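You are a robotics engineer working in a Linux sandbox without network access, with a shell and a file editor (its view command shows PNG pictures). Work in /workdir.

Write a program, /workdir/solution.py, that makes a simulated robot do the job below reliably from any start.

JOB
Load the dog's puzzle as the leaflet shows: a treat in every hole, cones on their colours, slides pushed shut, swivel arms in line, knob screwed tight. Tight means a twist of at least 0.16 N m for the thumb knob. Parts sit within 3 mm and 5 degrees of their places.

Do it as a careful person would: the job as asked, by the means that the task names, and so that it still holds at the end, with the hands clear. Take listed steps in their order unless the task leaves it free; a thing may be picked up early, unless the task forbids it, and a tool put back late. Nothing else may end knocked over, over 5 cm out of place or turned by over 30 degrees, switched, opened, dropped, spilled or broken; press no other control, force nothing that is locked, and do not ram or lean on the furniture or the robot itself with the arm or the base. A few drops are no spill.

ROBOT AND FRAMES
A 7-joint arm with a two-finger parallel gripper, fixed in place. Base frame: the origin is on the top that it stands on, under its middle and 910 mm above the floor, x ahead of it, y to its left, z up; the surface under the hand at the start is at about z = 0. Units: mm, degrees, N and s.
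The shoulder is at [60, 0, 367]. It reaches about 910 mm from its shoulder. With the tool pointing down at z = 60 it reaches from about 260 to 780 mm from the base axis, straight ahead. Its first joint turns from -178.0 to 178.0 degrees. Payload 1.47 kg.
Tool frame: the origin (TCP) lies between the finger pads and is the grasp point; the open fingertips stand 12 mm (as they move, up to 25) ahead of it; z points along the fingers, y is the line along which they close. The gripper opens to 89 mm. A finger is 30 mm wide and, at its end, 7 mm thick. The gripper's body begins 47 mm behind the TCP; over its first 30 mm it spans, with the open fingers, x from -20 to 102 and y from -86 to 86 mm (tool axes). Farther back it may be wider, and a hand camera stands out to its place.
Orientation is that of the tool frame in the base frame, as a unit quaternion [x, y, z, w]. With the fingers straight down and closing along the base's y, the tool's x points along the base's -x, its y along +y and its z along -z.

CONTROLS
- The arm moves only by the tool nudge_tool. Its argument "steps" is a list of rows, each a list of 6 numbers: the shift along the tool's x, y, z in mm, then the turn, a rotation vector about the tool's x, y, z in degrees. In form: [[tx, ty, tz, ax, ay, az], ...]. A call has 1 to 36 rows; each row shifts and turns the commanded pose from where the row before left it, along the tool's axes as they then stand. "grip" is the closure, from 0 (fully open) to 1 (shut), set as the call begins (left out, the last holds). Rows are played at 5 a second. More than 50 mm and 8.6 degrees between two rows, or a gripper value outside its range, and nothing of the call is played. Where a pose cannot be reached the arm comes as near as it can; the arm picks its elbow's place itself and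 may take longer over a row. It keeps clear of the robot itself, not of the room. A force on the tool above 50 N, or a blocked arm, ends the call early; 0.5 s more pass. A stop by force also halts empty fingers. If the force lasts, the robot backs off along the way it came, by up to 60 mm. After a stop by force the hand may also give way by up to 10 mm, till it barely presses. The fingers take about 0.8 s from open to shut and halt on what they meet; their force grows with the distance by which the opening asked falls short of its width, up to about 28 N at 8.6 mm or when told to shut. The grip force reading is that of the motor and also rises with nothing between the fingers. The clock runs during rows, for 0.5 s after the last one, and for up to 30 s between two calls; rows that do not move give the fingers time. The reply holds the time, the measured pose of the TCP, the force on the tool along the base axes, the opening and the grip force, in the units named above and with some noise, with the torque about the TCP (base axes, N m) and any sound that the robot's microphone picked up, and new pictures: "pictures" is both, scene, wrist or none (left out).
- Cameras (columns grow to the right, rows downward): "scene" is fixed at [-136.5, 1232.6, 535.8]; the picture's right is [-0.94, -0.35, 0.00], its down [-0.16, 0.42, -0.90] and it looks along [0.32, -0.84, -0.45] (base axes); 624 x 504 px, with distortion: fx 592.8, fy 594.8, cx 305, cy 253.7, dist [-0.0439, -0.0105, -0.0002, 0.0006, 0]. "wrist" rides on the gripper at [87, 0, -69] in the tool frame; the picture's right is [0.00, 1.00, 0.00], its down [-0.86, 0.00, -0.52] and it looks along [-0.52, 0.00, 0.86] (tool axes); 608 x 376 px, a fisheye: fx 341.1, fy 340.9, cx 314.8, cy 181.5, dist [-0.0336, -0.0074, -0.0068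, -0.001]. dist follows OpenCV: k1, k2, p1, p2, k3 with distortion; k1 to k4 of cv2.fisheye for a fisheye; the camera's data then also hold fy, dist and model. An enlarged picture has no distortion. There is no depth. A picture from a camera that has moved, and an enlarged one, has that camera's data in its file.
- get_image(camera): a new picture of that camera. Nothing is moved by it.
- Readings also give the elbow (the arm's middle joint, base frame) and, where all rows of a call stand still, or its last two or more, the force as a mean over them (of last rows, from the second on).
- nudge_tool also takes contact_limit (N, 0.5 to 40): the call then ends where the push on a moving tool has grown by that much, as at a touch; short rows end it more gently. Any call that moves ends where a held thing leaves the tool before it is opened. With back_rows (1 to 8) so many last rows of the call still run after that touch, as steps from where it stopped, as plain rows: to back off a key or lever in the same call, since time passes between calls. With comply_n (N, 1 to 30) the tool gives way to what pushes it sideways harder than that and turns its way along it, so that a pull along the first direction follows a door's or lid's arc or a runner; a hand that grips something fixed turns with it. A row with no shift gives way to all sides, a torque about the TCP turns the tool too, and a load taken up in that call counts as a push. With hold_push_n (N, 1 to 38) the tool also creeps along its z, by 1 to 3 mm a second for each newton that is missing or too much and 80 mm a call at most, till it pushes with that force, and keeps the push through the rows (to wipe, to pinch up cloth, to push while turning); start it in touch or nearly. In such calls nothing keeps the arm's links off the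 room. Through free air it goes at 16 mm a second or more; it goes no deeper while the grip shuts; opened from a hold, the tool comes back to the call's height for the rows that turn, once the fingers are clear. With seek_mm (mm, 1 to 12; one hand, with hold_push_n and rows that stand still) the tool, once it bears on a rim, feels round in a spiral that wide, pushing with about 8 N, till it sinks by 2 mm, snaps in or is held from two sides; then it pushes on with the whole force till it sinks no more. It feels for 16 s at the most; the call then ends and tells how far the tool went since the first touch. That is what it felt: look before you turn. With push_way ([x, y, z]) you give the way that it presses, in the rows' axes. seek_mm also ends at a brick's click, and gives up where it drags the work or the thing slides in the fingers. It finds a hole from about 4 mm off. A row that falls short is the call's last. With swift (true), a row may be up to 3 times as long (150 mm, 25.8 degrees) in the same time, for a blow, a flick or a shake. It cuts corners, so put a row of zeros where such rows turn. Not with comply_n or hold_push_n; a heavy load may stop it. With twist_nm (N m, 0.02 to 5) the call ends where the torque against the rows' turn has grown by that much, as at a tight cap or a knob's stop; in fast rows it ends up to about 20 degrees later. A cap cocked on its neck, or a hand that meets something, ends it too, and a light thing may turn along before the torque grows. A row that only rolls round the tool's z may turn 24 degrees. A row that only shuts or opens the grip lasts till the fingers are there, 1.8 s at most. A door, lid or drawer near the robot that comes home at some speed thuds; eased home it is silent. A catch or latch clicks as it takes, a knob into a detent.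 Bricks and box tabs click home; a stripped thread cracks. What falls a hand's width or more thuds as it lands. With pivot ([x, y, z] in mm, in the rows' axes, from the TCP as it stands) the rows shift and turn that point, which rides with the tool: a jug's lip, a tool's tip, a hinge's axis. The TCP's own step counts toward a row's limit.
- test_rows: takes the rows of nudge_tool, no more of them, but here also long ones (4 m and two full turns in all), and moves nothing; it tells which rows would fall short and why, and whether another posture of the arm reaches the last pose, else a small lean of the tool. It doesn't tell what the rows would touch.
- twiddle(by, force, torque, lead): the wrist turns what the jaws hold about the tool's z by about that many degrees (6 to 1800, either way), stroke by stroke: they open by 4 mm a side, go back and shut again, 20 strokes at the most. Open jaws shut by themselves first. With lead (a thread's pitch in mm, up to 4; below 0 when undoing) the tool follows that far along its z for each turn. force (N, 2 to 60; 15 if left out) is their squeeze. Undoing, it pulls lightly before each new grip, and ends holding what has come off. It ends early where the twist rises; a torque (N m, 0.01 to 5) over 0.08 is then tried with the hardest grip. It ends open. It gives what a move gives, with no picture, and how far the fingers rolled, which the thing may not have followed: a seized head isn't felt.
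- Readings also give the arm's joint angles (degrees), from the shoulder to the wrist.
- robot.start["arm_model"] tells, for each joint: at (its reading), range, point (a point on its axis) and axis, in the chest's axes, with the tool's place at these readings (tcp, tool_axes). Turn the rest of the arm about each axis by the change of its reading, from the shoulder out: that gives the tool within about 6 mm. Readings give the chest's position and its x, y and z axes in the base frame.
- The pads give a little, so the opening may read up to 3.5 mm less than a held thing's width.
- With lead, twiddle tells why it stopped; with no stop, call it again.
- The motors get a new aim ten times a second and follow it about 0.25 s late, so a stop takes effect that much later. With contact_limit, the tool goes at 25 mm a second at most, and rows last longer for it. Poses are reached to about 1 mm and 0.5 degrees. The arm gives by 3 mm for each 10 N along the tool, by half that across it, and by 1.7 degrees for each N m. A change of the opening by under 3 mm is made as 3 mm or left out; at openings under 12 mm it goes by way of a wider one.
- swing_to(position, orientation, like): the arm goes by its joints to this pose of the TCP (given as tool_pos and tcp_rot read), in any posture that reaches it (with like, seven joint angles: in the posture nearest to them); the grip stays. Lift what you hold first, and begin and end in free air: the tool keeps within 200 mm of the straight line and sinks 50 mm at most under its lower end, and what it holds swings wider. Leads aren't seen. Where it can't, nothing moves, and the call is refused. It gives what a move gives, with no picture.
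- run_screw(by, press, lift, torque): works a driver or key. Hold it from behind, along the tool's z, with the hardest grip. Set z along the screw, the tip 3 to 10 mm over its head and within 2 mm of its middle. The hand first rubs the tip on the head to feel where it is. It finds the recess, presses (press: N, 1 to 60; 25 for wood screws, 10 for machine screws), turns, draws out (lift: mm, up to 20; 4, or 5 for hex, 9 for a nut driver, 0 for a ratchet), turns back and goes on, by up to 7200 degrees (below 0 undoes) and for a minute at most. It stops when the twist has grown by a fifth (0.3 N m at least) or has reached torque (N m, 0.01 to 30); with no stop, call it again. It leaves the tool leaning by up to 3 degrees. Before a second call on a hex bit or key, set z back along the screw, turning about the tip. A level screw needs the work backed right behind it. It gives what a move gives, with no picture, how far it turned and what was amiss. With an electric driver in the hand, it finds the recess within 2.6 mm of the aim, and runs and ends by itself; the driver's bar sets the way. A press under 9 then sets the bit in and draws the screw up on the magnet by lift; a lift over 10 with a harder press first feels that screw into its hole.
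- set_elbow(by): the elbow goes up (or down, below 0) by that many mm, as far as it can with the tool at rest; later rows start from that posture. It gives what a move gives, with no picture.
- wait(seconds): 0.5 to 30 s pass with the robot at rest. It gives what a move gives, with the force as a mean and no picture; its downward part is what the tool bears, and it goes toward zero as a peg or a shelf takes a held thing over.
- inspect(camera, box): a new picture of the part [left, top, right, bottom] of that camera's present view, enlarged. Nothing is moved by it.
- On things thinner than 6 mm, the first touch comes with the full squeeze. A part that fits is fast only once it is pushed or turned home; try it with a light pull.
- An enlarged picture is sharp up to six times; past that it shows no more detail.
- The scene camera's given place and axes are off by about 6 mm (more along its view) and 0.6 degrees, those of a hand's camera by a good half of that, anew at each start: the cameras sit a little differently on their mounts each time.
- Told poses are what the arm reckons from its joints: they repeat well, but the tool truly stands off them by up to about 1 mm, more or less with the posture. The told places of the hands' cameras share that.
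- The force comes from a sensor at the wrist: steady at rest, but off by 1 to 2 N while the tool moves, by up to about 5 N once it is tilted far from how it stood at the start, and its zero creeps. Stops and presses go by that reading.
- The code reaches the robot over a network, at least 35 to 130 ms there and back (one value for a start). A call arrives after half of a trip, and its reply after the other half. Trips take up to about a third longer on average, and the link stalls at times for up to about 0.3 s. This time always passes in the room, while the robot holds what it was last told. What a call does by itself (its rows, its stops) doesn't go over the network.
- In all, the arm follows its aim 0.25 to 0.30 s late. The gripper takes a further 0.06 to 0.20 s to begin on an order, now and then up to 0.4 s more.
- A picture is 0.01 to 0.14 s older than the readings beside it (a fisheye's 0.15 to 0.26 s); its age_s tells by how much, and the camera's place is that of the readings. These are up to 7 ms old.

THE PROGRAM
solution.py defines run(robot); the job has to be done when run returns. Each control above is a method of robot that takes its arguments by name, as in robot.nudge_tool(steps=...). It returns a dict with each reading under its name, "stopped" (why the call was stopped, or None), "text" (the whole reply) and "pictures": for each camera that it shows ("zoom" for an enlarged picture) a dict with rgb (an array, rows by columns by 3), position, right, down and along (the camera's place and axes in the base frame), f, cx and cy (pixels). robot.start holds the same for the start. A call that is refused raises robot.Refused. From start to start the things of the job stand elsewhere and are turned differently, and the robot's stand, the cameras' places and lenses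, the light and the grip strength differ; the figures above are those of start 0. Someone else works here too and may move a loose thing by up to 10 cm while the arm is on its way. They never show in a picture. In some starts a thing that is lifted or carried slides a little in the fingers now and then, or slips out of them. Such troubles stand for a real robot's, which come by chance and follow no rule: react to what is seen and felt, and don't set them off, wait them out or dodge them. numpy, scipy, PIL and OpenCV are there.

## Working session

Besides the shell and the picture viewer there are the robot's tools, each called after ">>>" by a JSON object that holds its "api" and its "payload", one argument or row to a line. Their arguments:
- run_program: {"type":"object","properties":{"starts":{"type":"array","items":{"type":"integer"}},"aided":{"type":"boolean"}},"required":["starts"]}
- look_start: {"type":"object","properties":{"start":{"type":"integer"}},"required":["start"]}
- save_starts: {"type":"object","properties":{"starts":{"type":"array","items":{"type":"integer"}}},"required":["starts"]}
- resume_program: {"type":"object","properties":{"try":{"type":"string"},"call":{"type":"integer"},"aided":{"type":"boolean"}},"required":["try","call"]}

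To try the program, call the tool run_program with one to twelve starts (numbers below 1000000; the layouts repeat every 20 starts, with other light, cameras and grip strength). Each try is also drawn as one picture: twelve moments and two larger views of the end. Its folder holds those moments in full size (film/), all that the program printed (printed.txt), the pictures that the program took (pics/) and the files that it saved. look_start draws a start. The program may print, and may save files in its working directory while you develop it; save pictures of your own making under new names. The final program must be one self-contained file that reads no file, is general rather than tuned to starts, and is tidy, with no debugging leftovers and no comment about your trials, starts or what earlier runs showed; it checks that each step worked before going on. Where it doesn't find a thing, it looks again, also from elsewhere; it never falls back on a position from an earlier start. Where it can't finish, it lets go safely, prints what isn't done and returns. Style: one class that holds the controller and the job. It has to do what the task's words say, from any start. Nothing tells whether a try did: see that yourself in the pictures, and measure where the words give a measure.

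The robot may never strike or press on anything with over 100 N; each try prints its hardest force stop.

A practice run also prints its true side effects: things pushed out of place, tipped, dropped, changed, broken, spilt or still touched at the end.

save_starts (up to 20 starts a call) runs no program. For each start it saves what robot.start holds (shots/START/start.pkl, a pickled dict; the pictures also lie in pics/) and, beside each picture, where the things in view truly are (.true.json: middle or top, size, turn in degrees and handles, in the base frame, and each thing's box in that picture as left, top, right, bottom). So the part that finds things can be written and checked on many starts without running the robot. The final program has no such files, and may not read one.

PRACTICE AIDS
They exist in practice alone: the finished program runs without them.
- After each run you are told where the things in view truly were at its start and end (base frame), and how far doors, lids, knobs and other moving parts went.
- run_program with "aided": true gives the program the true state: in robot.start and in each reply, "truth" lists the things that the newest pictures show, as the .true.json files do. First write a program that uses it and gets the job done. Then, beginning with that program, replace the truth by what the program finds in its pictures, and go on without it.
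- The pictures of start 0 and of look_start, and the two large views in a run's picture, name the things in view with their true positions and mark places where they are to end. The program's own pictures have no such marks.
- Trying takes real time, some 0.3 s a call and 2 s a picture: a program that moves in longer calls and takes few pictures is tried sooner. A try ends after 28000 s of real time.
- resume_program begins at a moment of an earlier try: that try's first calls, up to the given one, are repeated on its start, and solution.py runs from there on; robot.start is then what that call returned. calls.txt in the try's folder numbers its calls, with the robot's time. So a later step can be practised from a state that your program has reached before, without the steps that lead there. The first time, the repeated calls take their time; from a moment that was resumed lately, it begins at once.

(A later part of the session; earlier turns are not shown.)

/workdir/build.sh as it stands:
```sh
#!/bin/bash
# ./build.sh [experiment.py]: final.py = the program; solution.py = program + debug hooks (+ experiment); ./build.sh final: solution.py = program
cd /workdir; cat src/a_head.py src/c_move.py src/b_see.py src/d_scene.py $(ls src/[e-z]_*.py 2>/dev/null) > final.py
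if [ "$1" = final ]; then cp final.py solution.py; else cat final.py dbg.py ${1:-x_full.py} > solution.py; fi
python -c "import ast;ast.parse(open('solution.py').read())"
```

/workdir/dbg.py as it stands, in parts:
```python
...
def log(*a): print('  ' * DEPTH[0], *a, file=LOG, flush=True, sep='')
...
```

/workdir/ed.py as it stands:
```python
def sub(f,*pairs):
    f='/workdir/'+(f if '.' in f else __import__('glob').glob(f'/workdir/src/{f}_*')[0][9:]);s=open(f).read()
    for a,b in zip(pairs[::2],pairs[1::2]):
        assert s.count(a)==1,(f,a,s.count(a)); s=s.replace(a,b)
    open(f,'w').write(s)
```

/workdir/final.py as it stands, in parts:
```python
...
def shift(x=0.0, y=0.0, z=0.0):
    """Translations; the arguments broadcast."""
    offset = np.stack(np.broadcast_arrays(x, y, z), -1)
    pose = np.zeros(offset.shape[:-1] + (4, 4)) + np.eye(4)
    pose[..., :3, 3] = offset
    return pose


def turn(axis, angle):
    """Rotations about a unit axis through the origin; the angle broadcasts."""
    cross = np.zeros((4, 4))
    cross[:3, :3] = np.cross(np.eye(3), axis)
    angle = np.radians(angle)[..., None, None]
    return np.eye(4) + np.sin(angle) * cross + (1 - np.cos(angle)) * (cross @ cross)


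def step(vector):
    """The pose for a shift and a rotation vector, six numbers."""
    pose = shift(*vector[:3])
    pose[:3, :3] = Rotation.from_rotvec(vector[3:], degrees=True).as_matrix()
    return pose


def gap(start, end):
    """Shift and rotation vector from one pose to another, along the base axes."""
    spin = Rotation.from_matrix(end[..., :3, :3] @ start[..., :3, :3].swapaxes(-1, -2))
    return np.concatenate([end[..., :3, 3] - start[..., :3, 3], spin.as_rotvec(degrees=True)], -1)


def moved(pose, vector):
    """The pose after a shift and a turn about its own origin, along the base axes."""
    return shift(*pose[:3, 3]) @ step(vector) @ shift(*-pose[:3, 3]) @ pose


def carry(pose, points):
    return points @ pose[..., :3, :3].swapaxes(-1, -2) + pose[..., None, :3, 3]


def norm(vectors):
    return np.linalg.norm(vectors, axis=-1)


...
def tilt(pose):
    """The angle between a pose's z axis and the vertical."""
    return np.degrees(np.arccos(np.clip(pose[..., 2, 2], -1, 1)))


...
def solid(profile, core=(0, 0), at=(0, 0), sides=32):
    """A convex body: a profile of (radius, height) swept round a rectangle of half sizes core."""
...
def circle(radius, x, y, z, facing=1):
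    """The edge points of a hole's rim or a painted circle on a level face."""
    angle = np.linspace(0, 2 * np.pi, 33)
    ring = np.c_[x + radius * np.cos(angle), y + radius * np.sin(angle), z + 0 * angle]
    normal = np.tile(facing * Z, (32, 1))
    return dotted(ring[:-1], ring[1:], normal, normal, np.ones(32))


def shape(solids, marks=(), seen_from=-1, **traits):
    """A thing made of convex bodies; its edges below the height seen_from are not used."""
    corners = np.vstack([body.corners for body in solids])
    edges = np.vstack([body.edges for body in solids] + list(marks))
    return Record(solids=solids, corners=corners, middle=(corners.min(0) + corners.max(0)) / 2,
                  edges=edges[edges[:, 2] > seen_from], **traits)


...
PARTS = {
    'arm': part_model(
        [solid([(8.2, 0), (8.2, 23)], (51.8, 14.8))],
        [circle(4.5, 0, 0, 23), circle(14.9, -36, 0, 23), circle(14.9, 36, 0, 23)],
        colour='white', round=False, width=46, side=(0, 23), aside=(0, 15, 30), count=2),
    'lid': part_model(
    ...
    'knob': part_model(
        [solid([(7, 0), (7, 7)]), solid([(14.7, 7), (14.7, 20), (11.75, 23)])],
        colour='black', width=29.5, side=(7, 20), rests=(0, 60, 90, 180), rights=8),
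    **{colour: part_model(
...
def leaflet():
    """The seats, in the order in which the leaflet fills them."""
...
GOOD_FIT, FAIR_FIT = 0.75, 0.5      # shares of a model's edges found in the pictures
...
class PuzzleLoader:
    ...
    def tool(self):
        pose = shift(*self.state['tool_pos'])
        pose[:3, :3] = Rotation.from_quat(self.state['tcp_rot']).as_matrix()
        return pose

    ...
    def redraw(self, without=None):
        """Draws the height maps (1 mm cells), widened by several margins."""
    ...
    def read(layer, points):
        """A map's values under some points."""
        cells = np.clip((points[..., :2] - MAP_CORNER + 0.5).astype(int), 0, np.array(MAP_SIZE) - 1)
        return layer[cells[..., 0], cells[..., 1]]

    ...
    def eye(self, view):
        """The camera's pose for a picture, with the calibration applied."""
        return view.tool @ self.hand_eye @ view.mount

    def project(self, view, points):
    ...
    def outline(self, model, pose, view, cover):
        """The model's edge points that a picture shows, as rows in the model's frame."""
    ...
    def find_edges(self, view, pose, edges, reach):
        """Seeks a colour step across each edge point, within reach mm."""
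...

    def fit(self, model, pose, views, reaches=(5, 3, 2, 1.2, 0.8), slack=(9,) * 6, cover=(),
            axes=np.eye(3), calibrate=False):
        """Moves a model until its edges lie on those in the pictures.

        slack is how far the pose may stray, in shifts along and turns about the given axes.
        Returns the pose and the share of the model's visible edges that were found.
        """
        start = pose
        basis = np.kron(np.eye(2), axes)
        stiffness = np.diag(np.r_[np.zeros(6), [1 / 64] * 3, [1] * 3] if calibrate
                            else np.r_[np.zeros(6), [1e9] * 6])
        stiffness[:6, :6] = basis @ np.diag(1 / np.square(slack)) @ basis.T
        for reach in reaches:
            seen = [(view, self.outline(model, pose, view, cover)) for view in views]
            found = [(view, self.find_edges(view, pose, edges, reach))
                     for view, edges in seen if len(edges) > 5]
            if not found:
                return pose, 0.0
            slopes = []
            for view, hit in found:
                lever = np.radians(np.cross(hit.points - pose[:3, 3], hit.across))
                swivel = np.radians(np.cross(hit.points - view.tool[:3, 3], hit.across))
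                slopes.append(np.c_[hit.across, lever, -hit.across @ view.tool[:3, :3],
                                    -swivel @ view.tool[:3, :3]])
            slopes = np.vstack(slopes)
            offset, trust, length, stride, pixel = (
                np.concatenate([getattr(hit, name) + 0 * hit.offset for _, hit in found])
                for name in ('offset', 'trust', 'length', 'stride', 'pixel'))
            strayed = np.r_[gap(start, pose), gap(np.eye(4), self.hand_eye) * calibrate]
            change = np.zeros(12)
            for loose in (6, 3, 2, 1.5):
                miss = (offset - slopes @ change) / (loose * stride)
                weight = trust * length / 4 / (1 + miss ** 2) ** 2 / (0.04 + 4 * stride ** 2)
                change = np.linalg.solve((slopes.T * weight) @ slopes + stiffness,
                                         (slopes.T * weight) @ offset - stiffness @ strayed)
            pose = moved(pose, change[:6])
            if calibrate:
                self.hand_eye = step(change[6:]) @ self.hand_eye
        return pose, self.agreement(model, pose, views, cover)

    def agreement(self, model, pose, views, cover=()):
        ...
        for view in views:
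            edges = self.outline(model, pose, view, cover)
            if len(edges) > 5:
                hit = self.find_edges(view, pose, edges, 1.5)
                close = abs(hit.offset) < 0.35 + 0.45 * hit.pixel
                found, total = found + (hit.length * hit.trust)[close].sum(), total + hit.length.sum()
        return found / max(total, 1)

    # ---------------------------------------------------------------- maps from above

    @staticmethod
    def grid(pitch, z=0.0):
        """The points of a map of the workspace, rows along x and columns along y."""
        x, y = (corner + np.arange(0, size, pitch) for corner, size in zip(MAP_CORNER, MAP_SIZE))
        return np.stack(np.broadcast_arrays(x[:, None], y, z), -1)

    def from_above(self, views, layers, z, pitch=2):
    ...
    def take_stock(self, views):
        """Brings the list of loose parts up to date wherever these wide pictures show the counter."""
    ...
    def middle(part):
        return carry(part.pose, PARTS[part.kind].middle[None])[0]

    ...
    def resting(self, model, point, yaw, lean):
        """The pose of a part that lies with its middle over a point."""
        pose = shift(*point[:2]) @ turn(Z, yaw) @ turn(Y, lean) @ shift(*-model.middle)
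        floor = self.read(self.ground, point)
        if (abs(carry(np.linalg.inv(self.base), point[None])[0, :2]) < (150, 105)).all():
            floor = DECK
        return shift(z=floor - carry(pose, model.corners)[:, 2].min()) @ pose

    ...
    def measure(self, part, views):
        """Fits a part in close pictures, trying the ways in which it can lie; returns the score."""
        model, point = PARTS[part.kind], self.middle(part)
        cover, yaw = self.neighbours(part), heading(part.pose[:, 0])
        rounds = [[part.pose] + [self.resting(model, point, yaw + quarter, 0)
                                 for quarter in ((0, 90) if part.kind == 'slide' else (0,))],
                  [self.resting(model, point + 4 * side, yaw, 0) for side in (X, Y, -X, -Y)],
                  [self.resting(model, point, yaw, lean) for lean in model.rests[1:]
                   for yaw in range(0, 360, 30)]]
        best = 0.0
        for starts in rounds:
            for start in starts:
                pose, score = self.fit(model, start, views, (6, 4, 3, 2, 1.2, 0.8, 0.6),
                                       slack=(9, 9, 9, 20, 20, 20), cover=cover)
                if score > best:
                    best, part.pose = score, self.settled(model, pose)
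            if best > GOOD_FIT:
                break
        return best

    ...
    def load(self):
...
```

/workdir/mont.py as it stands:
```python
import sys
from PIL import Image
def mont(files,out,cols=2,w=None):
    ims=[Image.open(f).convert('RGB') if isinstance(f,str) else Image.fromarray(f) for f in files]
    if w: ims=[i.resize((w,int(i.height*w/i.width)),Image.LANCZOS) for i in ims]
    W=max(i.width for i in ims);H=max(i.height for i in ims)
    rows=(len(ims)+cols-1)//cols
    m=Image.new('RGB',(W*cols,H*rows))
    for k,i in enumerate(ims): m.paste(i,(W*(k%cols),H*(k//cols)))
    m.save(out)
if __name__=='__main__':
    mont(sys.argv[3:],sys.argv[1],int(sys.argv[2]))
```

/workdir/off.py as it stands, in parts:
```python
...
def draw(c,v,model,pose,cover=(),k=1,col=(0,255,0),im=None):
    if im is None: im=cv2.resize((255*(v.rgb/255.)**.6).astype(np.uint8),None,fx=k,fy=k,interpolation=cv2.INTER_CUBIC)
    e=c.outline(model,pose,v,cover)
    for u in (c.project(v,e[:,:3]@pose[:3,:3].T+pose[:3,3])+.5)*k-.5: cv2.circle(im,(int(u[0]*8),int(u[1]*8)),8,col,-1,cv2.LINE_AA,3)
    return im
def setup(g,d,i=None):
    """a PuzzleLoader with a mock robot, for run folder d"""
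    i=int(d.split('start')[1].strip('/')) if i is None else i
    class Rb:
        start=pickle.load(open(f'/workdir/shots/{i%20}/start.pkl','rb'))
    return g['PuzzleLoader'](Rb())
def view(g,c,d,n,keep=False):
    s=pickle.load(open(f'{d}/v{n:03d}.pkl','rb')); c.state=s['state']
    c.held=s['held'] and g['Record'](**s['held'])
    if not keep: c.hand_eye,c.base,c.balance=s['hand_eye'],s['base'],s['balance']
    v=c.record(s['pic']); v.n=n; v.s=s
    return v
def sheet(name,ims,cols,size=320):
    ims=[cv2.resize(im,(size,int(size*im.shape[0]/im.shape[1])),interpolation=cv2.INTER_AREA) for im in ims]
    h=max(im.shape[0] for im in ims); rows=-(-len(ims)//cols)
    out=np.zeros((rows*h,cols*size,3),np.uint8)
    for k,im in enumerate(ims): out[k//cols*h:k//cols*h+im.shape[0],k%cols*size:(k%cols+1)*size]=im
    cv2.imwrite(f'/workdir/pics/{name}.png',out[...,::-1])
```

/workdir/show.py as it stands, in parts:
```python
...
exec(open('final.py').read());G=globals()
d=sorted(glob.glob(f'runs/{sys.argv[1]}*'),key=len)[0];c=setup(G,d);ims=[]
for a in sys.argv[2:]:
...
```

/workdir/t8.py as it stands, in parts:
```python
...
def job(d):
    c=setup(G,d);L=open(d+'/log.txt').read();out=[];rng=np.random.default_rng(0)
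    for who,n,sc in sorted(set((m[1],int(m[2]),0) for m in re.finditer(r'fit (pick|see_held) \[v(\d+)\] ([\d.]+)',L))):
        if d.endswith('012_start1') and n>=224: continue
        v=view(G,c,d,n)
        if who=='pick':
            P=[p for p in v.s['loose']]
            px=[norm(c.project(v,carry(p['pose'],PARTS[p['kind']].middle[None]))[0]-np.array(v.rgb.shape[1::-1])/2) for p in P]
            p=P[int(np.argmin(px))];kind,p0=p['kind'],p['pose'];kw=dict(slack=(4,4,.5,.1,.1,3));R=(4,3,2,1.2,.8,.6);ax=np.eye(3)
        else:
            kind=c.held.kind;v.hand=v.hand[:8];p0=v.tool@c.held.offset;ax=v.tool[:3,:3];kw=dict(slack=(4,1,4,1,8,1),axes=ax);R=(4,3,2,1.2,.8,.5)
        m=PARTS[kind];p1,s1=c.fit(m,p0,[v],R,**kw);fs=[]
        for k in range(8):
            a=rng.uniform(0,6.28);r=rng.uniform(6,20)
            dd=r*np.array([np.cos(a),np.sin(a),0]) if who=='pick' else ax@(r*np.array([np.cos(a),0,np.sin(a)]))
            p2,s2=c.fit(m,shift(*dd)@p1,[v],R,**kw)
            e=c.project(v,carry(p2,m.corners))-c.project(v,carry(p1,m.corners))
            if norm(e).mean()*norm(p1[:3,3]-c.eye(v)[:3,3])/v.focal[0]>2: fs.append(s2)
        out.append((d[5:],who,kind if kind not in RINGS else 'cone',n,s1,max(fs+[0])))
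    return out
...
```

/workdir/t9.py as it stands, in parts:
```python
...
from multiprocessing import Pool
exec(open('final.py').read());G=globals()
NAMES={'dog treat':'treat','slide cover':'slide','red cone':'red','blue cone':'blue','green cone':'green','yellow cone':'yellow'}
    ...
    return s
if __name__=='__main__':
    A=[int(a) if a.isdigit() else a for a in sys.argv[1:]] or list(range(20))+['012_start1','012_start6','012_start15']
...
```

View /workdir/pics/a.png

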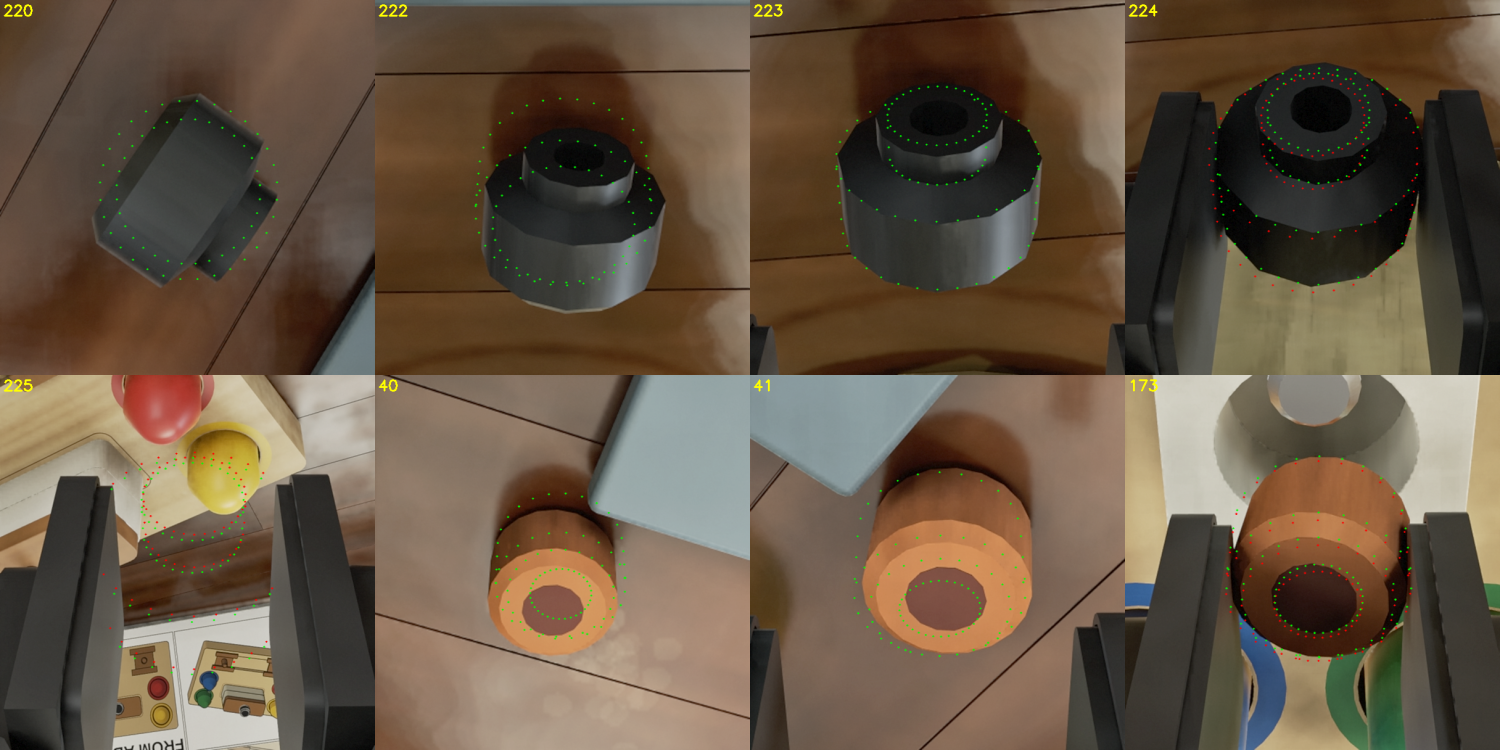

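```bash
cd /workdir; cat > t12.py <<'E'
"""t12.py run kind n[,n2] ...: free multi-start fit of the nearest loose/held part; found edges green, missed red"""
from off import *
import sys
exec(open('final.py').read());G=globals();ims=[]
for a in sys.argv[1:]:
    r,kind,ns=a.split(':');d='runs/'+(r if '_' in r else f'013_start{r}');c=setup(G,d);V=[view(G,c,d,int(n)) for n in ns.split(',')];m=PARTS[kind];v=V[-1]
    if c.held: v.hand=v.hand[:8];p0=v.tool@c.held.offset
    else:
        P=[p for p in v.s['loose'] if p['kind']==kind];p0=min(P,key=lambda p:norm(c.project(v,carry(p['pose'],m.middle[None]))[0]-np.array(v.rgb.shape[1::-1])/2))['pose']
    p,s=max((c.fit(m,shift(*o)@p0,V,(6,4,3,2,1.2,.8,.6),slack=(9,9,9,20,20,20)) for o in [(0,0,0),(3,0,0),(-3,0,0),(0,3,0),(0,-3,0),(0,0,3),(0,0,-3)]),key=lambda x:x[1])
    print(a,round(s,2),p[:3,3],tilt(p).round(1),gap(p0,p))
    for v in V:
        im=cv2.resize((255*(v.rgb/255.)**.7).astype(np.uint8),None,fx=1,fy=1);e=c.outline(m,p,v,());h=c.find_edges(v,p,e,1.5);ok=h.trust*(abs(h.offset)<.35+.45*h.pixel)
        for u,o in zip(c.project(v,h.points),ok): cv2.circle(im,(int(u[0]*8),int(u[1]*8)),14,(int(255*(1-o)),int(255*o),255*int(o==0)),-1,cv2.LINE_AA,3)
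        cv2.putText(im,f'{r} {v.n} {s:.2f}',(5,25),0,.8,(255,255,0),2);ims.append(im)
sheet('a',ims,min(len(ims),4),375 if len(ims)>3 else 500)
E
python t12.py 7:treat:38,40 7:treat:41 7:treat:173 1:treat:29,31 1:slide:76,78 0:red:124,126 1:arm:146,148
```

```text
7:treat:38,40 0.59 [460.6  444.99   2.22] 1.6 [ 3.44 -1.72  1.97 -0.25 -1.83 -1.14]
7:treat:41 0.91 [460.83 445.81   1.21] 0.0 [ 2.59 -0.47 -2.1  -3.09 -7.95  4.57]
7:treat:173 0.95 [325.82 116.16  73.72] 7.5 [ 1.62 -0.55 -1.32 -0.28 -7.41 -4.22]
1:treat:29,31 0.64 [313.42 542.26  11.9 ] 0.6 [0.25 0.12 2.34 1.02 0.18 6.6 ]
1:slide:76,78 0.59 [544.76  24.22   1.95] 1.4 [ 0.1  -0.18  1.65 -1.15  0.2  -0.52]
0:red:124,126 0.69 [234.66 799.36   0.18] 0.1 [ 2.02  1.95 -0.01 -1.88  0.78 -1.78]
1:arm:146,148 0.56 [ 288.25 -102.08    9.62] 0.8 [-1.59 -3.42 -1.05 -0.04  0.2   0.13]
```

View /workdir/pics/a.png

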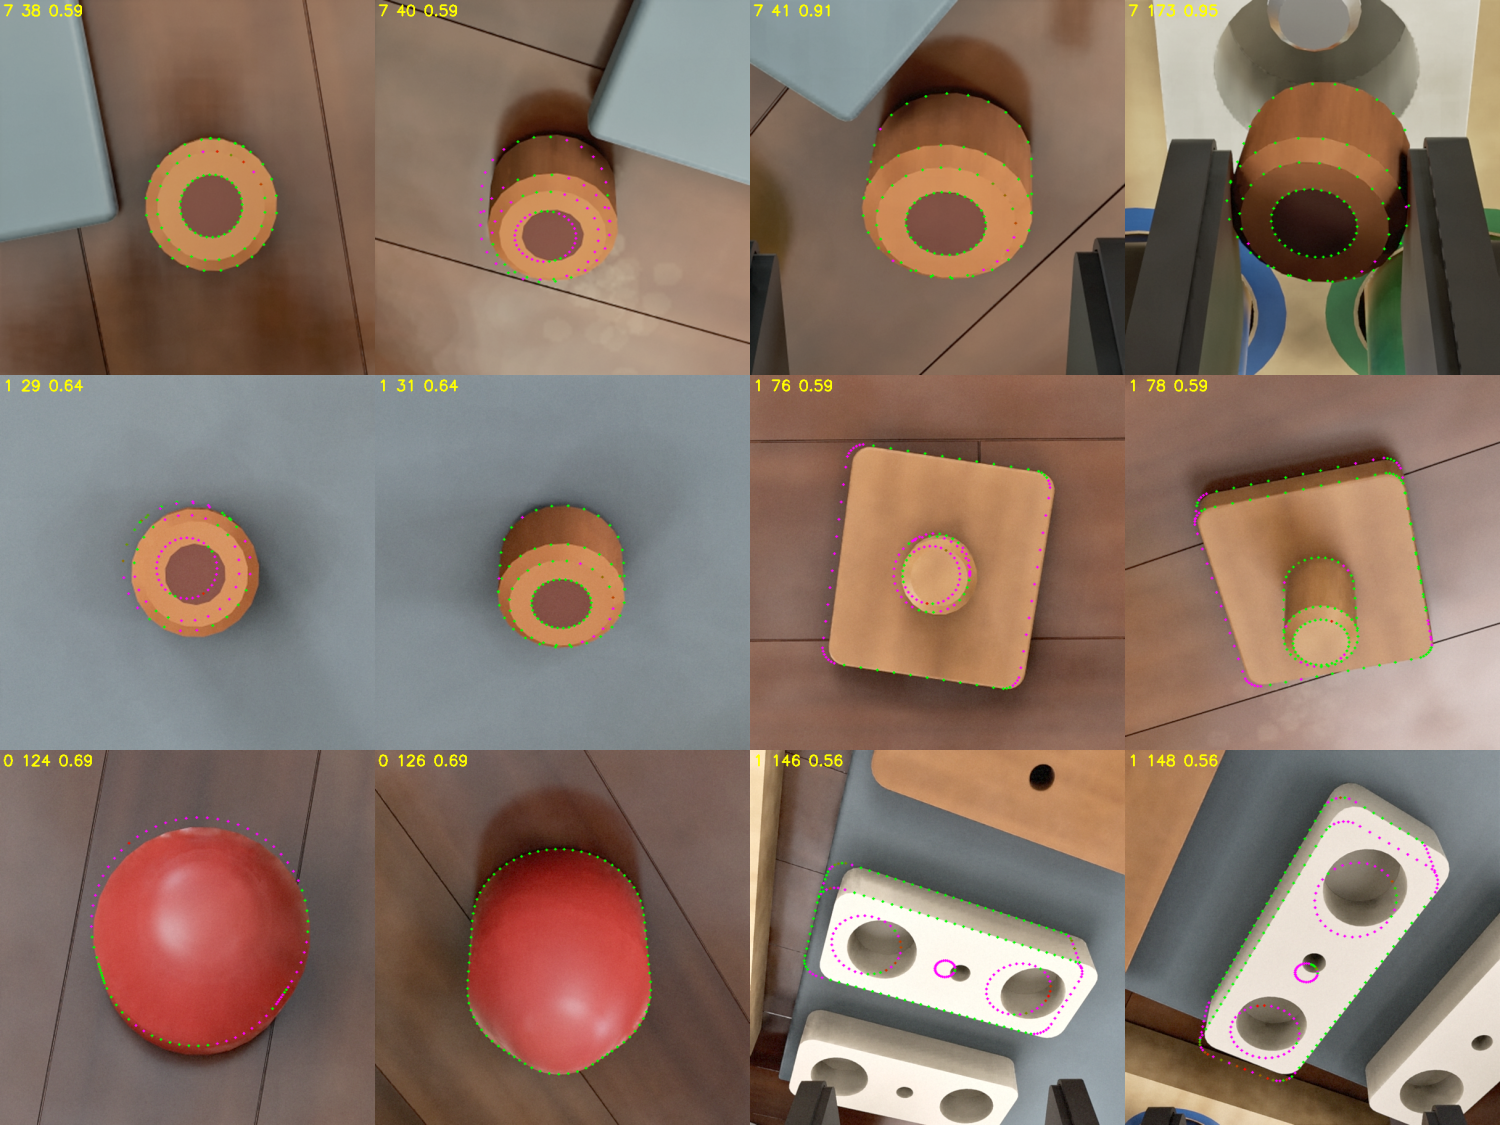

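```bash
cd /workdir; python - <<'E'
s=open('src/b_see.py').read()
a=s.index('    def fit(');b=s.index('    # ---------------------------------------------------------------- maps from above')
s=s[:a]+'''    def fit(self, model, pose, views, reaches=(5, 3, 2, 1.2, 0.8), slack=(9,) * 6, cover=(),
            axes=np.eye(3), calibrate=False):
        """Moves a model until its edges lie on those in the pictures.

        slack is how far the pose may stray, in shifts along and turns about the given axes.
        Each of several pictures may drift a little, as the arm's told poses do.
        Returns the pose and the share of the model's visible edges that were found.
        """
        start, drifts = pose, np.zeros((len(views), 3))
        basis = np.kron(np.eye(2), axes)
        stiffness = np.diag(np.r_[np.zeros(6), ([1 / 64] * 3 + [1] * 3) if calibrate else [1e9] * 6,
                                  np.full(drifts.size, 2 if len(views) > 1 else 1e9)])
        stiffness[:6, :6] = basis @ np.diag(1 / np.square(slack)) @ basis.T
        for reach in (*reaches, None):
            hits, slopes = [], []
            for index, (view, drift) in enumerate(zip(views, drifts)):
                placed = shift(*drift) @ pose
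                edges = self.outline(model, placed, view, cover)
                if len(edges) > 5:
                    hit = self.find_edges(view, placed, edges, reach or 1.5)
                    lever = np.radians(np.cross(hit.points - pose[:3, 3], hit.across))
                    swivel = np.radians(np.cross(hit.points - view.tool[:3, 3], hit.across))
                    hits.append(hit)
                    slopes.append(np.c_[hit.across, lever, -hit.across @ view.tool[:3, :3],
                                        -swivel @ view.tool[:3, :3],
                                        np.kron(np.eye(len(views))[index], hit.across)])
            if not hits:
                return pose, 0.0
            offset, trust, length, stride, pixel = (
                np.concatenate([getattr(hit, name) + 0 * hit.offset for hit in hits])
                for name in ('offset', 'trust', 'length', 'stride', 'pixel'))
            if reach is None:
                return pose, (length * trust)[abs(offset) < 0.35 + 0.45 * pixel].sum() / length.sum()
            slopes = np.vstack(slopes)
            strayed = np.r_[gap(start, pose), gap(np.eye(4), self.hand_eye) * calibrate, drifts.ravel()]
            change = np.zeros(len(strayed))
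            for loose in (6, 3, 2, 1.5):
                miss = (offset - slopes @ change) / (loose * stride)
                weight = trust * length / 4 / (1 + miss ** 2) ** 2 / (0.04 + 4 * stride ** 2)
                change = np.linalg.solve((slopes.T * weight) @ slopes + stiffness,
                                         (slopes.T * weight) @ offset - stiffness @ strayed)
            pose, drifts = moved(pose, change[:6]), drifts + change[12:].reshape(-1, 3)
            if calibrate:
                self.hand_eye = step(change[6:12]) @ self.hand_eye

'''+s[b:]
open('src/b_see.py','w').write(s)
from ed import sub
sub('d',"[self.resting(model, point + 4 * side, yaw, 0) for side in (X, Y, -X, -Y)],","[self.resting(model, point + 8 * side, yaw, 0)\n                   for side in turn(Z, yaw + np.arange(0, 360, 60))[:, :3, 0]],")
sub('a',"[solid([(7, 0), (7, 7)]), solid([(14.7, 7), (14.7, 20), (11.75, 23)])],\n","[solid([(8.7, 0), (8.7, 6)]), solid([(8.7, 6), (14.7, 9), (14.7, 20), (11.75, 23)])],\n        [circle(4.1, 0, 0, 0, -1)],\n")
E
./build.sh; cat > t13.py <<'E'
"""re-measure all study pairs of a run"""
from off import *
import sys,re
from multiprocessing import Pool
exec(open('final.py').read());G=globals()
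def job(d):
    c=setup(G,d);out=[]
    for m in re.finditer(r'measure \{kind=(\w+) pose=<\[(.*?)\].*?\[v(\d+),v(\d+)\] -> ([\d.]+)',open(d+'/log.txt').read()):
        V=[view(G,c,d,int(m[k])) for k in (3,4)];c.loose=[Record(**p,merit=1) for p in V[1].s['loose']];c.seated=[s for s in leaflet() if s.name in V[1].s['seated']]
        p=min([p for p in c.loose if p.kind==m[1]],key=lambda p:norm(p.pose[:3,3]-np.array(m[2].split(),float)));c.loose=[p]
        c.ground[:]=10*(p.pose[2,3]>6);s=c.measure(p,V);out.append(f'{m[1][:2]}{m[4]}:{s:.2f}'.replace('0.','.')+(f'/t{tilt(p.pose):.0f}' if tilt(p.pose)>0 else '')+(f'/z{p.pose[2,3]:.0f}' if abs((p.pose[2,3]+4)%10-5)>2.5 else ''))
    return d[5:]+' '+' '.join(out)
for s in Pool(2).map(job,sorted(glob.glob(f'runs/{sys.argv[1]}*'))): print(s)
E
python t13.py 013; python t12.py 7:knob:220,222 7:knob:223 7:knob:224
```

```text
013_start0 tr21:.90 tr30:.92 tr39:.92 tr48:.95 tr57:.91 tr66:.92 sl75:.93 sl84:.96/t10/z6 bl99:.95 gr108:.96 ye117:1.00 re126:1.00 re140:.97 re142:.97 ar151:1.00 ar155:1.00 tr163:.91 tr172:.94 ar181:.99 ar185:.99 tr193:.98/t36/z6 tr202:.94 li211:.99 kn219:.85 kn223:.77
013_start1 tr22:.94 tr31:.93 tr40:.91 tr49:.93 tr58:.93 tr69:.95 sl78:.93 sl94:.93 sl103:.95 bl112:.99 gr121:.98 ye130:1.00 re139:.99 ar148:1.00 ar153:1.00 tr161:.90 tr170:.99 ar179:.77 tr187:.90 tr196:.96 li205:.99 kn213:.83
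013_start18 tr21:.95 tr30:.96 tr39:.95 tr48:.93 tr57:.93 tr66:.95 sl75:.95 sl84:.94 bl93:.99 gr102:.98 ye111:1.00 re120:.71/t91 ar129:1.00 tr137:.95 tr146:.91 tr151:.95 ar160:1.00 tr168:.91 tr194:.95 li203:.99 kn211:.86
013_start5 tr21:.92 tr30:.93 tr39:.91 tr48:.92 tr53:.92 tr62:.94 tr71:.93 sl82:.92 sl91:.91 bl104:1.00 bl108:1.00 bl112:.99 gr121:.96 gr126:.99 ye135:1.00 re164:.99 ar173:1.00 tr183:.94 tr192:.94 ar201:1.00 tr209:.93/t90 tr218:.88/t90 tr241:.68 tr264:.47/t40 tr266:.53/t86 tr271:.50/t35/z14 tr280:.42/t99 tr293:.40/t19/z7
013_start7 tr22:.97 tr31:.91 tr40:.91 tr45:.92 tr50:.89 tr59:.94 tr68:.96 tr77:.89 sl86:.91 sl95:.97/t11/z7 bl110:.98 gr119:.98 ye134:1.00 re143:.99 ar152:1.00 tr160:.94 tr169:.96 ar178:.99/t19 tr186:.94 tr191:.90 tr200:.90 tr205:.88 li214:1.00 kn222:.63/t90/z17
013_start9 tr22:.92 tr27:.93 tr36:.94 tr45:.97 tr54:.94 tr63:.94 tr68:.94 tr77:.93 sl87:.90
7:knob:220,222 0.47 [ 503.69 -137.09    2.87] 9.0 [ 2.76  3.06  6.22  6.99 -6.29 -4.01]
7:knob:223 0.67 [ 489.51 -137.41   17.1 ] 90.7 [ 0.68  0.21 -0.24 -2.41  0.59  0.49]
7:knob:224 0.63 [ 488.45 -136.52   61.82] 91.8 [-1.42  1.25  0.07 -0.72  1.71 -2.06]
```

```bash
cd /workdir; python t12.py 7:knob:223 7:knob:224 18:red:121 >/dev/null; cat refine.py | head -40
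```

```text
from off import *
exec(open('final.py').read())
G=globals()
def joint(c,make,par,groups,reach=(1.5,1,1,.8,.6,.6),cal=False,zfix=None,sig=3):
    """groups: list of [pose, views, zprior or None]; refines named model parameters"""
    names=list(par);x=np.array([par[k] for k in names],float);x0=x.copy()
    for r in reach:
        m=make(**dict(zip(names,x)));m.edges=np.c_[m.edges,np.arange(len(m.edges))]
        D=[]
        for k in range(len(x)):
            for dl in (1e-4,-1e-4):
                y=x.copy();y[k]+=dl;e=make(**dict(zip(names,y))).edges
                if len(e)==len(m.edges): break
            D.append((e[:,:3]-m.edges[:,:3])/dl)
        D=np.array(D);nv=sum(len(g[1]) for g in groups);N=len(x)+6+6*len(groups)+3*nv
        rows=[];off=[];w=[];iv=0
        for gi,(pose,views,z) in enumerate(groups):
            for v in views:
                e=c.outline(m,pose,v,())
                if len(e)>5:
                    h=c.find_edges(v,pose,e,r);J=np.zeros((len(e),N))
                    J[:,:len(x)]=np.einsum('knj,nj->nk',D[:,e[:,14].astype(int)]@pose[:3,:3].T,h.across)
                    J[:,len(x):len(x)+6]=np.c_[-h.across@v.tool[:3,:3],-np.radians(np.cross(h.points-v.tool[:3,3],h.across))@v.tool[:3,:3]]
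                    a=len(x)+6+6*gi;J[:,a:a+6]=np.c_[h.across,np.radians(np.cross(h.points-pose[:3,3],h.across))]
                    a=len(x)+6+6*len(groups)+3*iv;J[:,a:a+3]=h.across
                    rows.append(J);off.append(h.offset);w.append(h.trust*h.length/4/(.02+(.5*h.pixel)**2))
                iv+=1
        J=np.vstack(rows);off=np.concatenate(off);w=np.concatenate(w)
        s=np.r_[[sig]*len(x),[5,5,5,1,1,1] if cal else [1e-4]*6,np.concatenate([[9,9,9 if z is None else .15,.1 if z is not None else 9,.1 if z is not None else 9,9] for _,_,z in groups]),[.12]*3*nv]
        dev=np.zeros(N);dev[:len(x)]=x-x0
        for gi,(pose,views,z) in enumerate(groups):
            if z is not None: a=len(x)+6+6*gi;dev[a+2]=pose[2,3]-z;dev[a+3:a+5]=np.degrees([-pose[1,2],pose[0,2]])
        ch=np.zeros(N)
        for lo in (.8,.5,.3,.25,.25):
            ww=w/(1+((off-J@ch)/lo)**2)**2;H=(J.T*ww)@J+np.diag(1/s**2);ch=np.linalg.solve(H,(J.T*ww)@off-dev/s**2)
        x+=ch[:len(x)];c.hand_eye=step(ch[len(x):len(x)+6])@c.hand_eye
        for gi,g in enumerate(groups): a=len(x)+6+6*gi;g[0]=moved(g[0],ch[a:a+6])
    sd=np.sqrt(np.diag(np.linalg.inv(H)))
    print(' '.join(f'{k}={v:.2f}({e:.2f})' for k,v,e in zip(names,x,sd)),'inl',round((w*(abs(off-J@ch)<.25)).sum()/w.sum(),2))
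    return make(**dict(zip(names,x)))
```

View /workdir/pics/a.png

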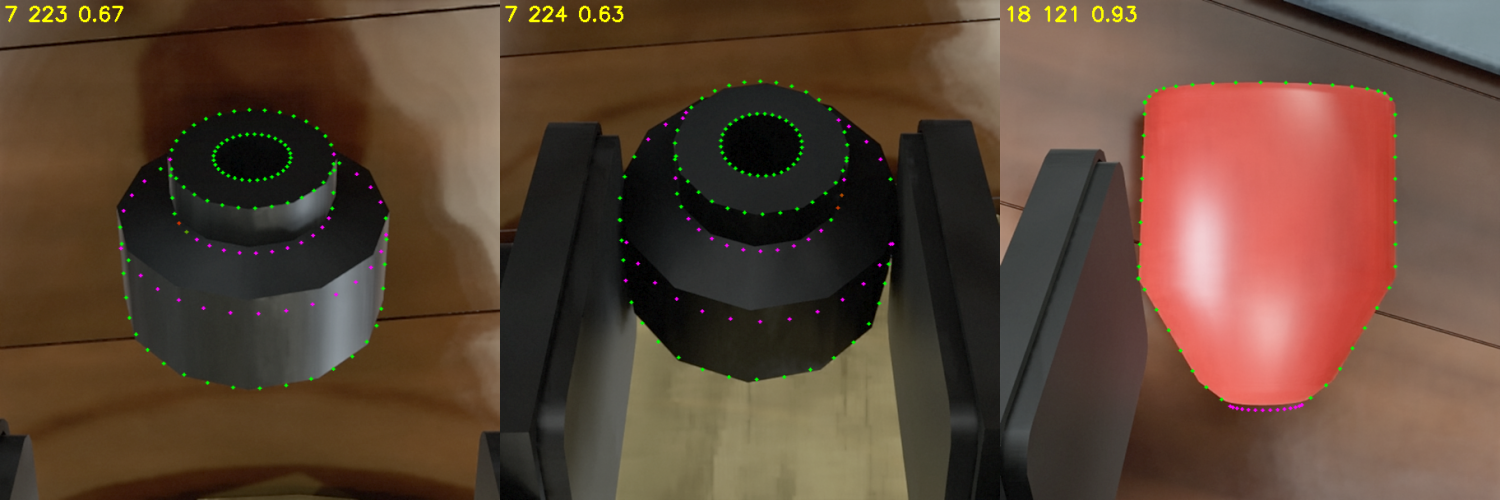

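```bash
cd /workdir; python - <<'E'
from ed import sub
sub('a',"solid([(8.7, 0), (8.7, 6)]), solid([(8.7, 6), (14.7, 9),","solid([(8.7, 0), (8.7, 5)]), solid([(8.7, 5), (14.7, 7),","GOOD_FIT, FAIR_FIT = 0.75, 0.5 ","GOOD_FIT, FAIR_FIT = 0.8, 0.6  ")
E
./build.sh; python t12.py 7:knob:223 7:knob:224; cat > t14.py <<'E'
from off import *
import gzip,sys
exec(open('final.py').read());G=globals()
def restore(d,call):
    c=setup(G,d);f=[x for x in sorted(glob.glob(d+'/p*.pkl')) if int(x[-8:-4])<=call][-1];P=pickle.load(gzip.open(f))
    c.elbow_room=P['room'].astype(np.float32).repeat(2,0).repeat(2,1);c.ground=P['ground'].astype(np.float32);c.tabletop=P['top'];c.base=P['base'];c.loose=[Record(**p) for p in P['loose']];c.balked=P['balked']
    S=list(leaflet());k=[s.name for s in S].index(P['seat']);c.seated=S[:k];c.in_view=np.ones((690,900),bool);c.in_the_open=c.elbow_room[::2,::2]>0;c.redraw()
    return c,c.loose[P['i']],S[k]
if __name__=='__main__':
    d='runs/013_start9';c,_,_=restore(d,293);v=view(G,c,d,83)
    print([(p.kind,p.pose[:2,3].round(),round(p.merit,2)) for p in c.loose if p.kind in('slide','lid','arm')])
    c.take_stock([v]);print([(p.kind,p.pose[:2,3].round(),round(p.merit,2)) for p in c.loose if p.kind in('slide','lid','arm')])
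    im=None
    for p in c.loose: im=draw(c,v,PARTS[p.kind],p.pose,k=2,im=im)
    cv2.imwrite('pics/a.png',im[...,::-1])
E
python t14.py
```

```text
7:knob:223 0.91 [ 489.74 -137.45   16.81] 90.3 [ 0.92  0.16 -0.54 -7.42  0.7   0.27]
7:knob:224 0.9 [ 489.54 -136.59   60.95] 90.6 [-0.33  1.17 -0.8   3.96 -0.09 -1.8 ]
[('arm', array([-153.,  645.]), np.float64(0.97)), ('arm', array([491., 350.]), np.float64(1.1)), ('arm', array([ 61., 293.]), np.float64(1.02)), ('arm', array([494., 320.]), np.float64(1.02)), ('arm', array([488., 194.]), np.float64(0.96)), ('arm', array([490., 271.]), np.float64(1.03)), ('arm', array([539., 153.]), np.float64(0.98)), ('arm', array([ 282., -157.]), np.float64(2.22)), ('arm', array([ 324., -349.]), np.float64(1.89)), ('arm', array([508., 396.]), np.float64(1.05)), ('lid', array([ 411., -141.]), np.float64(2.08)), ('lid', array([-124.,  414.]), np.float64(0.98)), ('lid', array([-125.,  483.]), np.float64(1.0)), ('slide', array([ 206., -348.]), np.float64(1.67)), ('slide', array([ 211., -120.]), np.float64(1.87))]
[('arm', array([ 282., -157.]), np.float64(2.22)), ('arm', array([ 324., -349.]), np.float64(1.89)), ('arm', array([-153.,  645.]), np.float64(0.97)), ('arm', array([491., 350.]), np.float64(1.1)), ('arm', array([ 61., 293.]), np.float64(1.02)), ('arm', array([494., 320.]), np.float64(1.02)), ('arm', array([488., 194.]), np.float64(0.96)), ('arm', array([490., 271.]), np.float64(1.03)), ('arm', array([539., 153.]), np.float64(0.98)), ('arm', array([508., 396.]), np.float64(1.05)), ('lid', array([ 411., -141.]), np.float64(2.08)), ('lid', array([-124.,  414.]), np.float64(0.98)), ('lid', array([-125.,  483.]), np.float64(1.0)), ('slide', array([ 206., -348.]), np.float64(1.67))]
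```

View /workdir/pics/a.png

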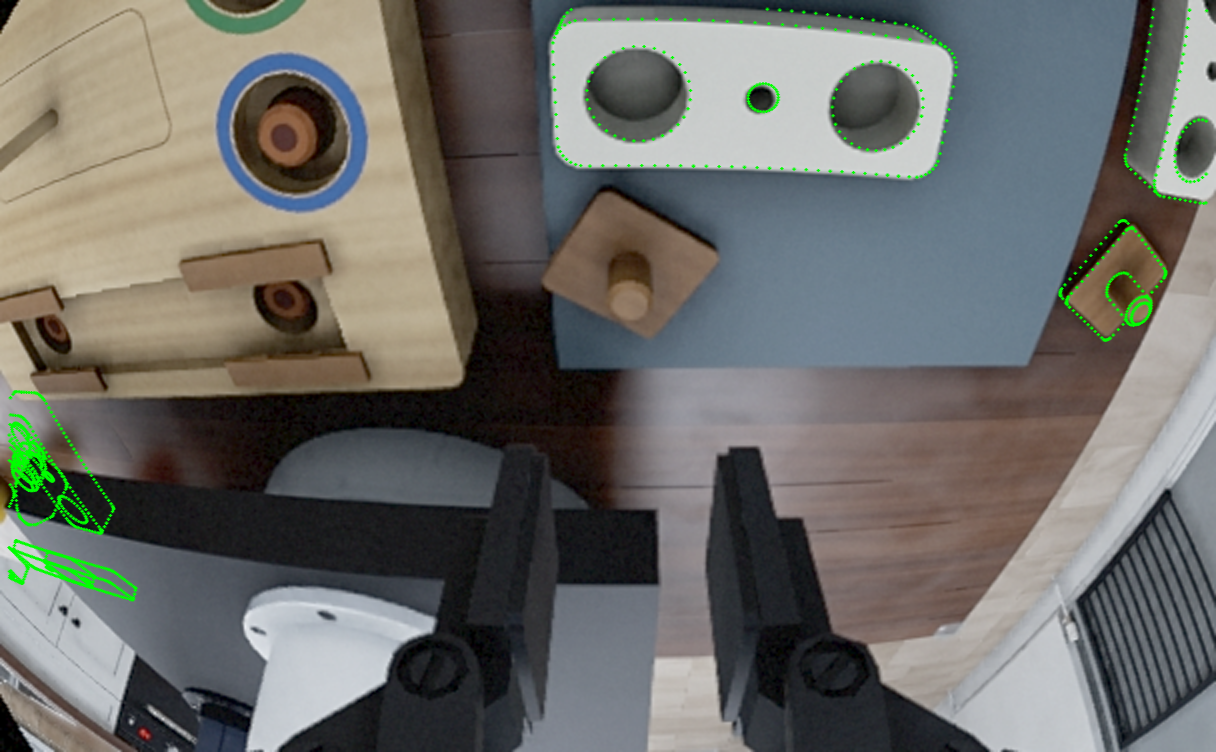

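```bash
cd /workdir; F='best_put\|see_base  \|see_held  \|>pick\|line_up\|>study\|measure'; sed -n 227,262p runs/013_start0/log.txt | grep -v "$F" | cut -c1-150 | sed -n 2,22p;  sed -n 196,240p runs/013_start1/log.txt | grep -v "$F" | cut -c1-150 | sed -n 2,26p; sed -n 322,356p runs/013_start7/log.txt | grep -v "$F" | cut -c1-150 | sed -n 8,22p; python show.py 013_start5 136:l 137:b 138:b >/dev/null
```

```text
  <study -> {kind=slide pose=<[ 309.7 -242.8    7.1] y43.4 t10.2> merit=2.00} (3.4)
  plan {kind=slide pose=<[ 309.7 -242.8    7.1] y43.4 t10.2> merit=2.00} right slide -> {cost=14.64 hold=<[ 0.2  0.6 41.7] y75.0 t20.0> direct=True} (
    . #307 nudge_tool g=0.73 [281.1, -222.1, 165.2] F[0.2, -0.1, -0.1] w23.9 0.1N   
    fit pick [v85] 0.96 d[-0.  -0.2 -0.5 -0.  -0.   0. ]
    lower <[ 310.  -249.8   47.8] y117.8 t11.5> -> True (0.0)
    . #314 nudge_tool g=0.86 [309.9, -250.0, 47.4] F[0.1, -0.2, 0.0] w16.1 16.6N   
  <pick -> True (0.1)
  >place right slide @436.1 #315
      fit see_base [v86] 0.96 d[-0.1  0.6 -0.   0.  -0.   0. ]
      fit see_base [v87] 0.92 d[-0.2 -0.3  0.  -0.  -0.   0. ]
      fit see_held [v88] 0.91 d[-0.5 -1.2 -0.7 -0.1 -0.2  0.1]
    . #328 nudge_tool g=-1.00 [204.8, 169.6, 74.9] F[-0.3, 0.2, -0.2] w16.1 15.6N stopped in row 5: the force on the tool changed by as much as was as
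    lower <[204.8 169.7  69. ] y-14.6 t20.2> 1 -> False (0.0)
      fit see_base [v89] 0.87 d[ 0.   0.3  0.   0.  -0.   0. ]
      fit see_held [v90] 0.90 d[ 0.3  0.5  0.1  0.3 -1.  -0.1]
    . #338 nudge_tool g=-1.00 [205.3, 170.0, 74.8] F[-1.4, 0.2, 0.2] w16.1 16.3N stopped in row 4: the force on the tool changed by as much as was ask
    lower <[205.5 170.   68.9] y-14.7 t21.2> 1 -> False (0.0)
  <study -> {kind=slide pose=<[544.9  24.5   1.9] y171.2 t0.0> merit=2.00} (3.7)
  plan {kind=slide pose=<[544.9  24.5   1.9] y171.2 t0.0> merit=2.00} left slide -> {cost=9.77 hold=<[-2.2  3.8 40.8] y120.0 t10.0> direct=True} (1.1)
    . #279 nudge_tool g=0.73 [510.6, 37.6, 160.1] F[0.4, 0.3, 0.7] w23.6 0.1N   
    fit pick [v79] 0.96 d[ 1.1 -0.6 -1.2  0.   0.   0. ]
    lower <[544.4  27.9  41.5] y111.3 t10.0> -> True (0.0)
    . #286 nudge_tool g=0.86 [544.7, 27.5, 41.1] F[0.3, -0.2, 0.6] w16.0 18.6N   
  <pick -> True (0.1)
  >place left slide @388.2 #287
      fit see_base [v80] 0.92 d[ 0.1 -0.6 -0.6 -0.   0.  -0. ]
      fit see_base [v81] 0.95 d[ 0.1  0.3  0.4 -0.   0.  -0. ]
      fit see_held [v82] 0.94 d[ 0.4 -0.7 -0.2 -0.  -0.  -0.1]
    . #299 nudge_tool g=-1.00 [219.4, 144.0, 74.2] F[-0.3, -0.3, 0.2] w16.0 18.6N stopped in row 4: the force on the tool changed by as much as was as
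    lower <[220.  143.8  68.1] y33.9 t10.0> 1 -> False (0.0)
      fit see_base [v83] 0.94 d[ 0.1 -0.3 -0.3 -0.   0.  -0. ]
      fit see_held [v84] 0.96 d[ 0.5 -0.3 -0.1  0.1 -0.2 -0.1]
    . #309 nudge_tool g=-1.00 [219.9, 143.7, 74.1] F[0.2, -0.2, 0.4] w16.0 18.7N stopped in row 4: the force on the tool changed by as much as was ask
    lower <[219.4 144.1  67.9] y34.0 t10.2> 1 -> False (0.0)
      fit see_base [v85] 0.96 d[-0.2  0.1  0.1 -0.   0.   0. ]
      fit see_held [v86] 0.95 d[-0.2  0.1  0.3 -0.2 -0.3  0.1]
    . #319 nudge_tool g=-1.00 [220.2, 144.1, 74.5] F[0.2, -0.3, 0.4] w16.0 18.7N stopped in row 4: the force on the tool changed by as much as was ask
    lower <[220.  143.7  67.8] y34.0 t10.3> 1 -> False (0.0)
  <pick -> True (0.1)
  >place green cone @585.9 #434
      fit see_base [v121] 0.96 d[ 0.7 -0.8  0.3 -0.   0.   0. ]
      fit see_base [v122] 0.81 d[ 1.6  0.9  0.6  0.  -0.  -0.3]
      fit see_held [v123] 0.87 d[ 0.4 -0.1 -2.2  0.1 -0.   0. ]
    . #448 nudge_tool g=-1.00 [367.6, 50.3, 74.1] F[0.3, 0.1, -0.1] w42.2 18.3N stopped in row 4: the force on the tool changed by as much as was aske
    lower <[367.1  49.9  65.8] y70.6 t0.1> 1 -> False (0.0)
      fit see_base [v124] 0.75 d[ 0.4 -0.1  0.5  0.  -0.  -0.1]
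      fit see_held [v125] 0.89 d[ 0.2 -0.   0.2  0.5 -0.2  0. ]
    . #458 nudge_tool g=-1.00 [367.0, 50.2, 74.1] F[-0.1, 0.2, 0.6] w42.2 18.0N stopped in row 4: the force on the tool changed by as much as was aske
    lower <[367.6  50.6  66.1] y70.5 t0.6> 1 -> False (0.0)
```

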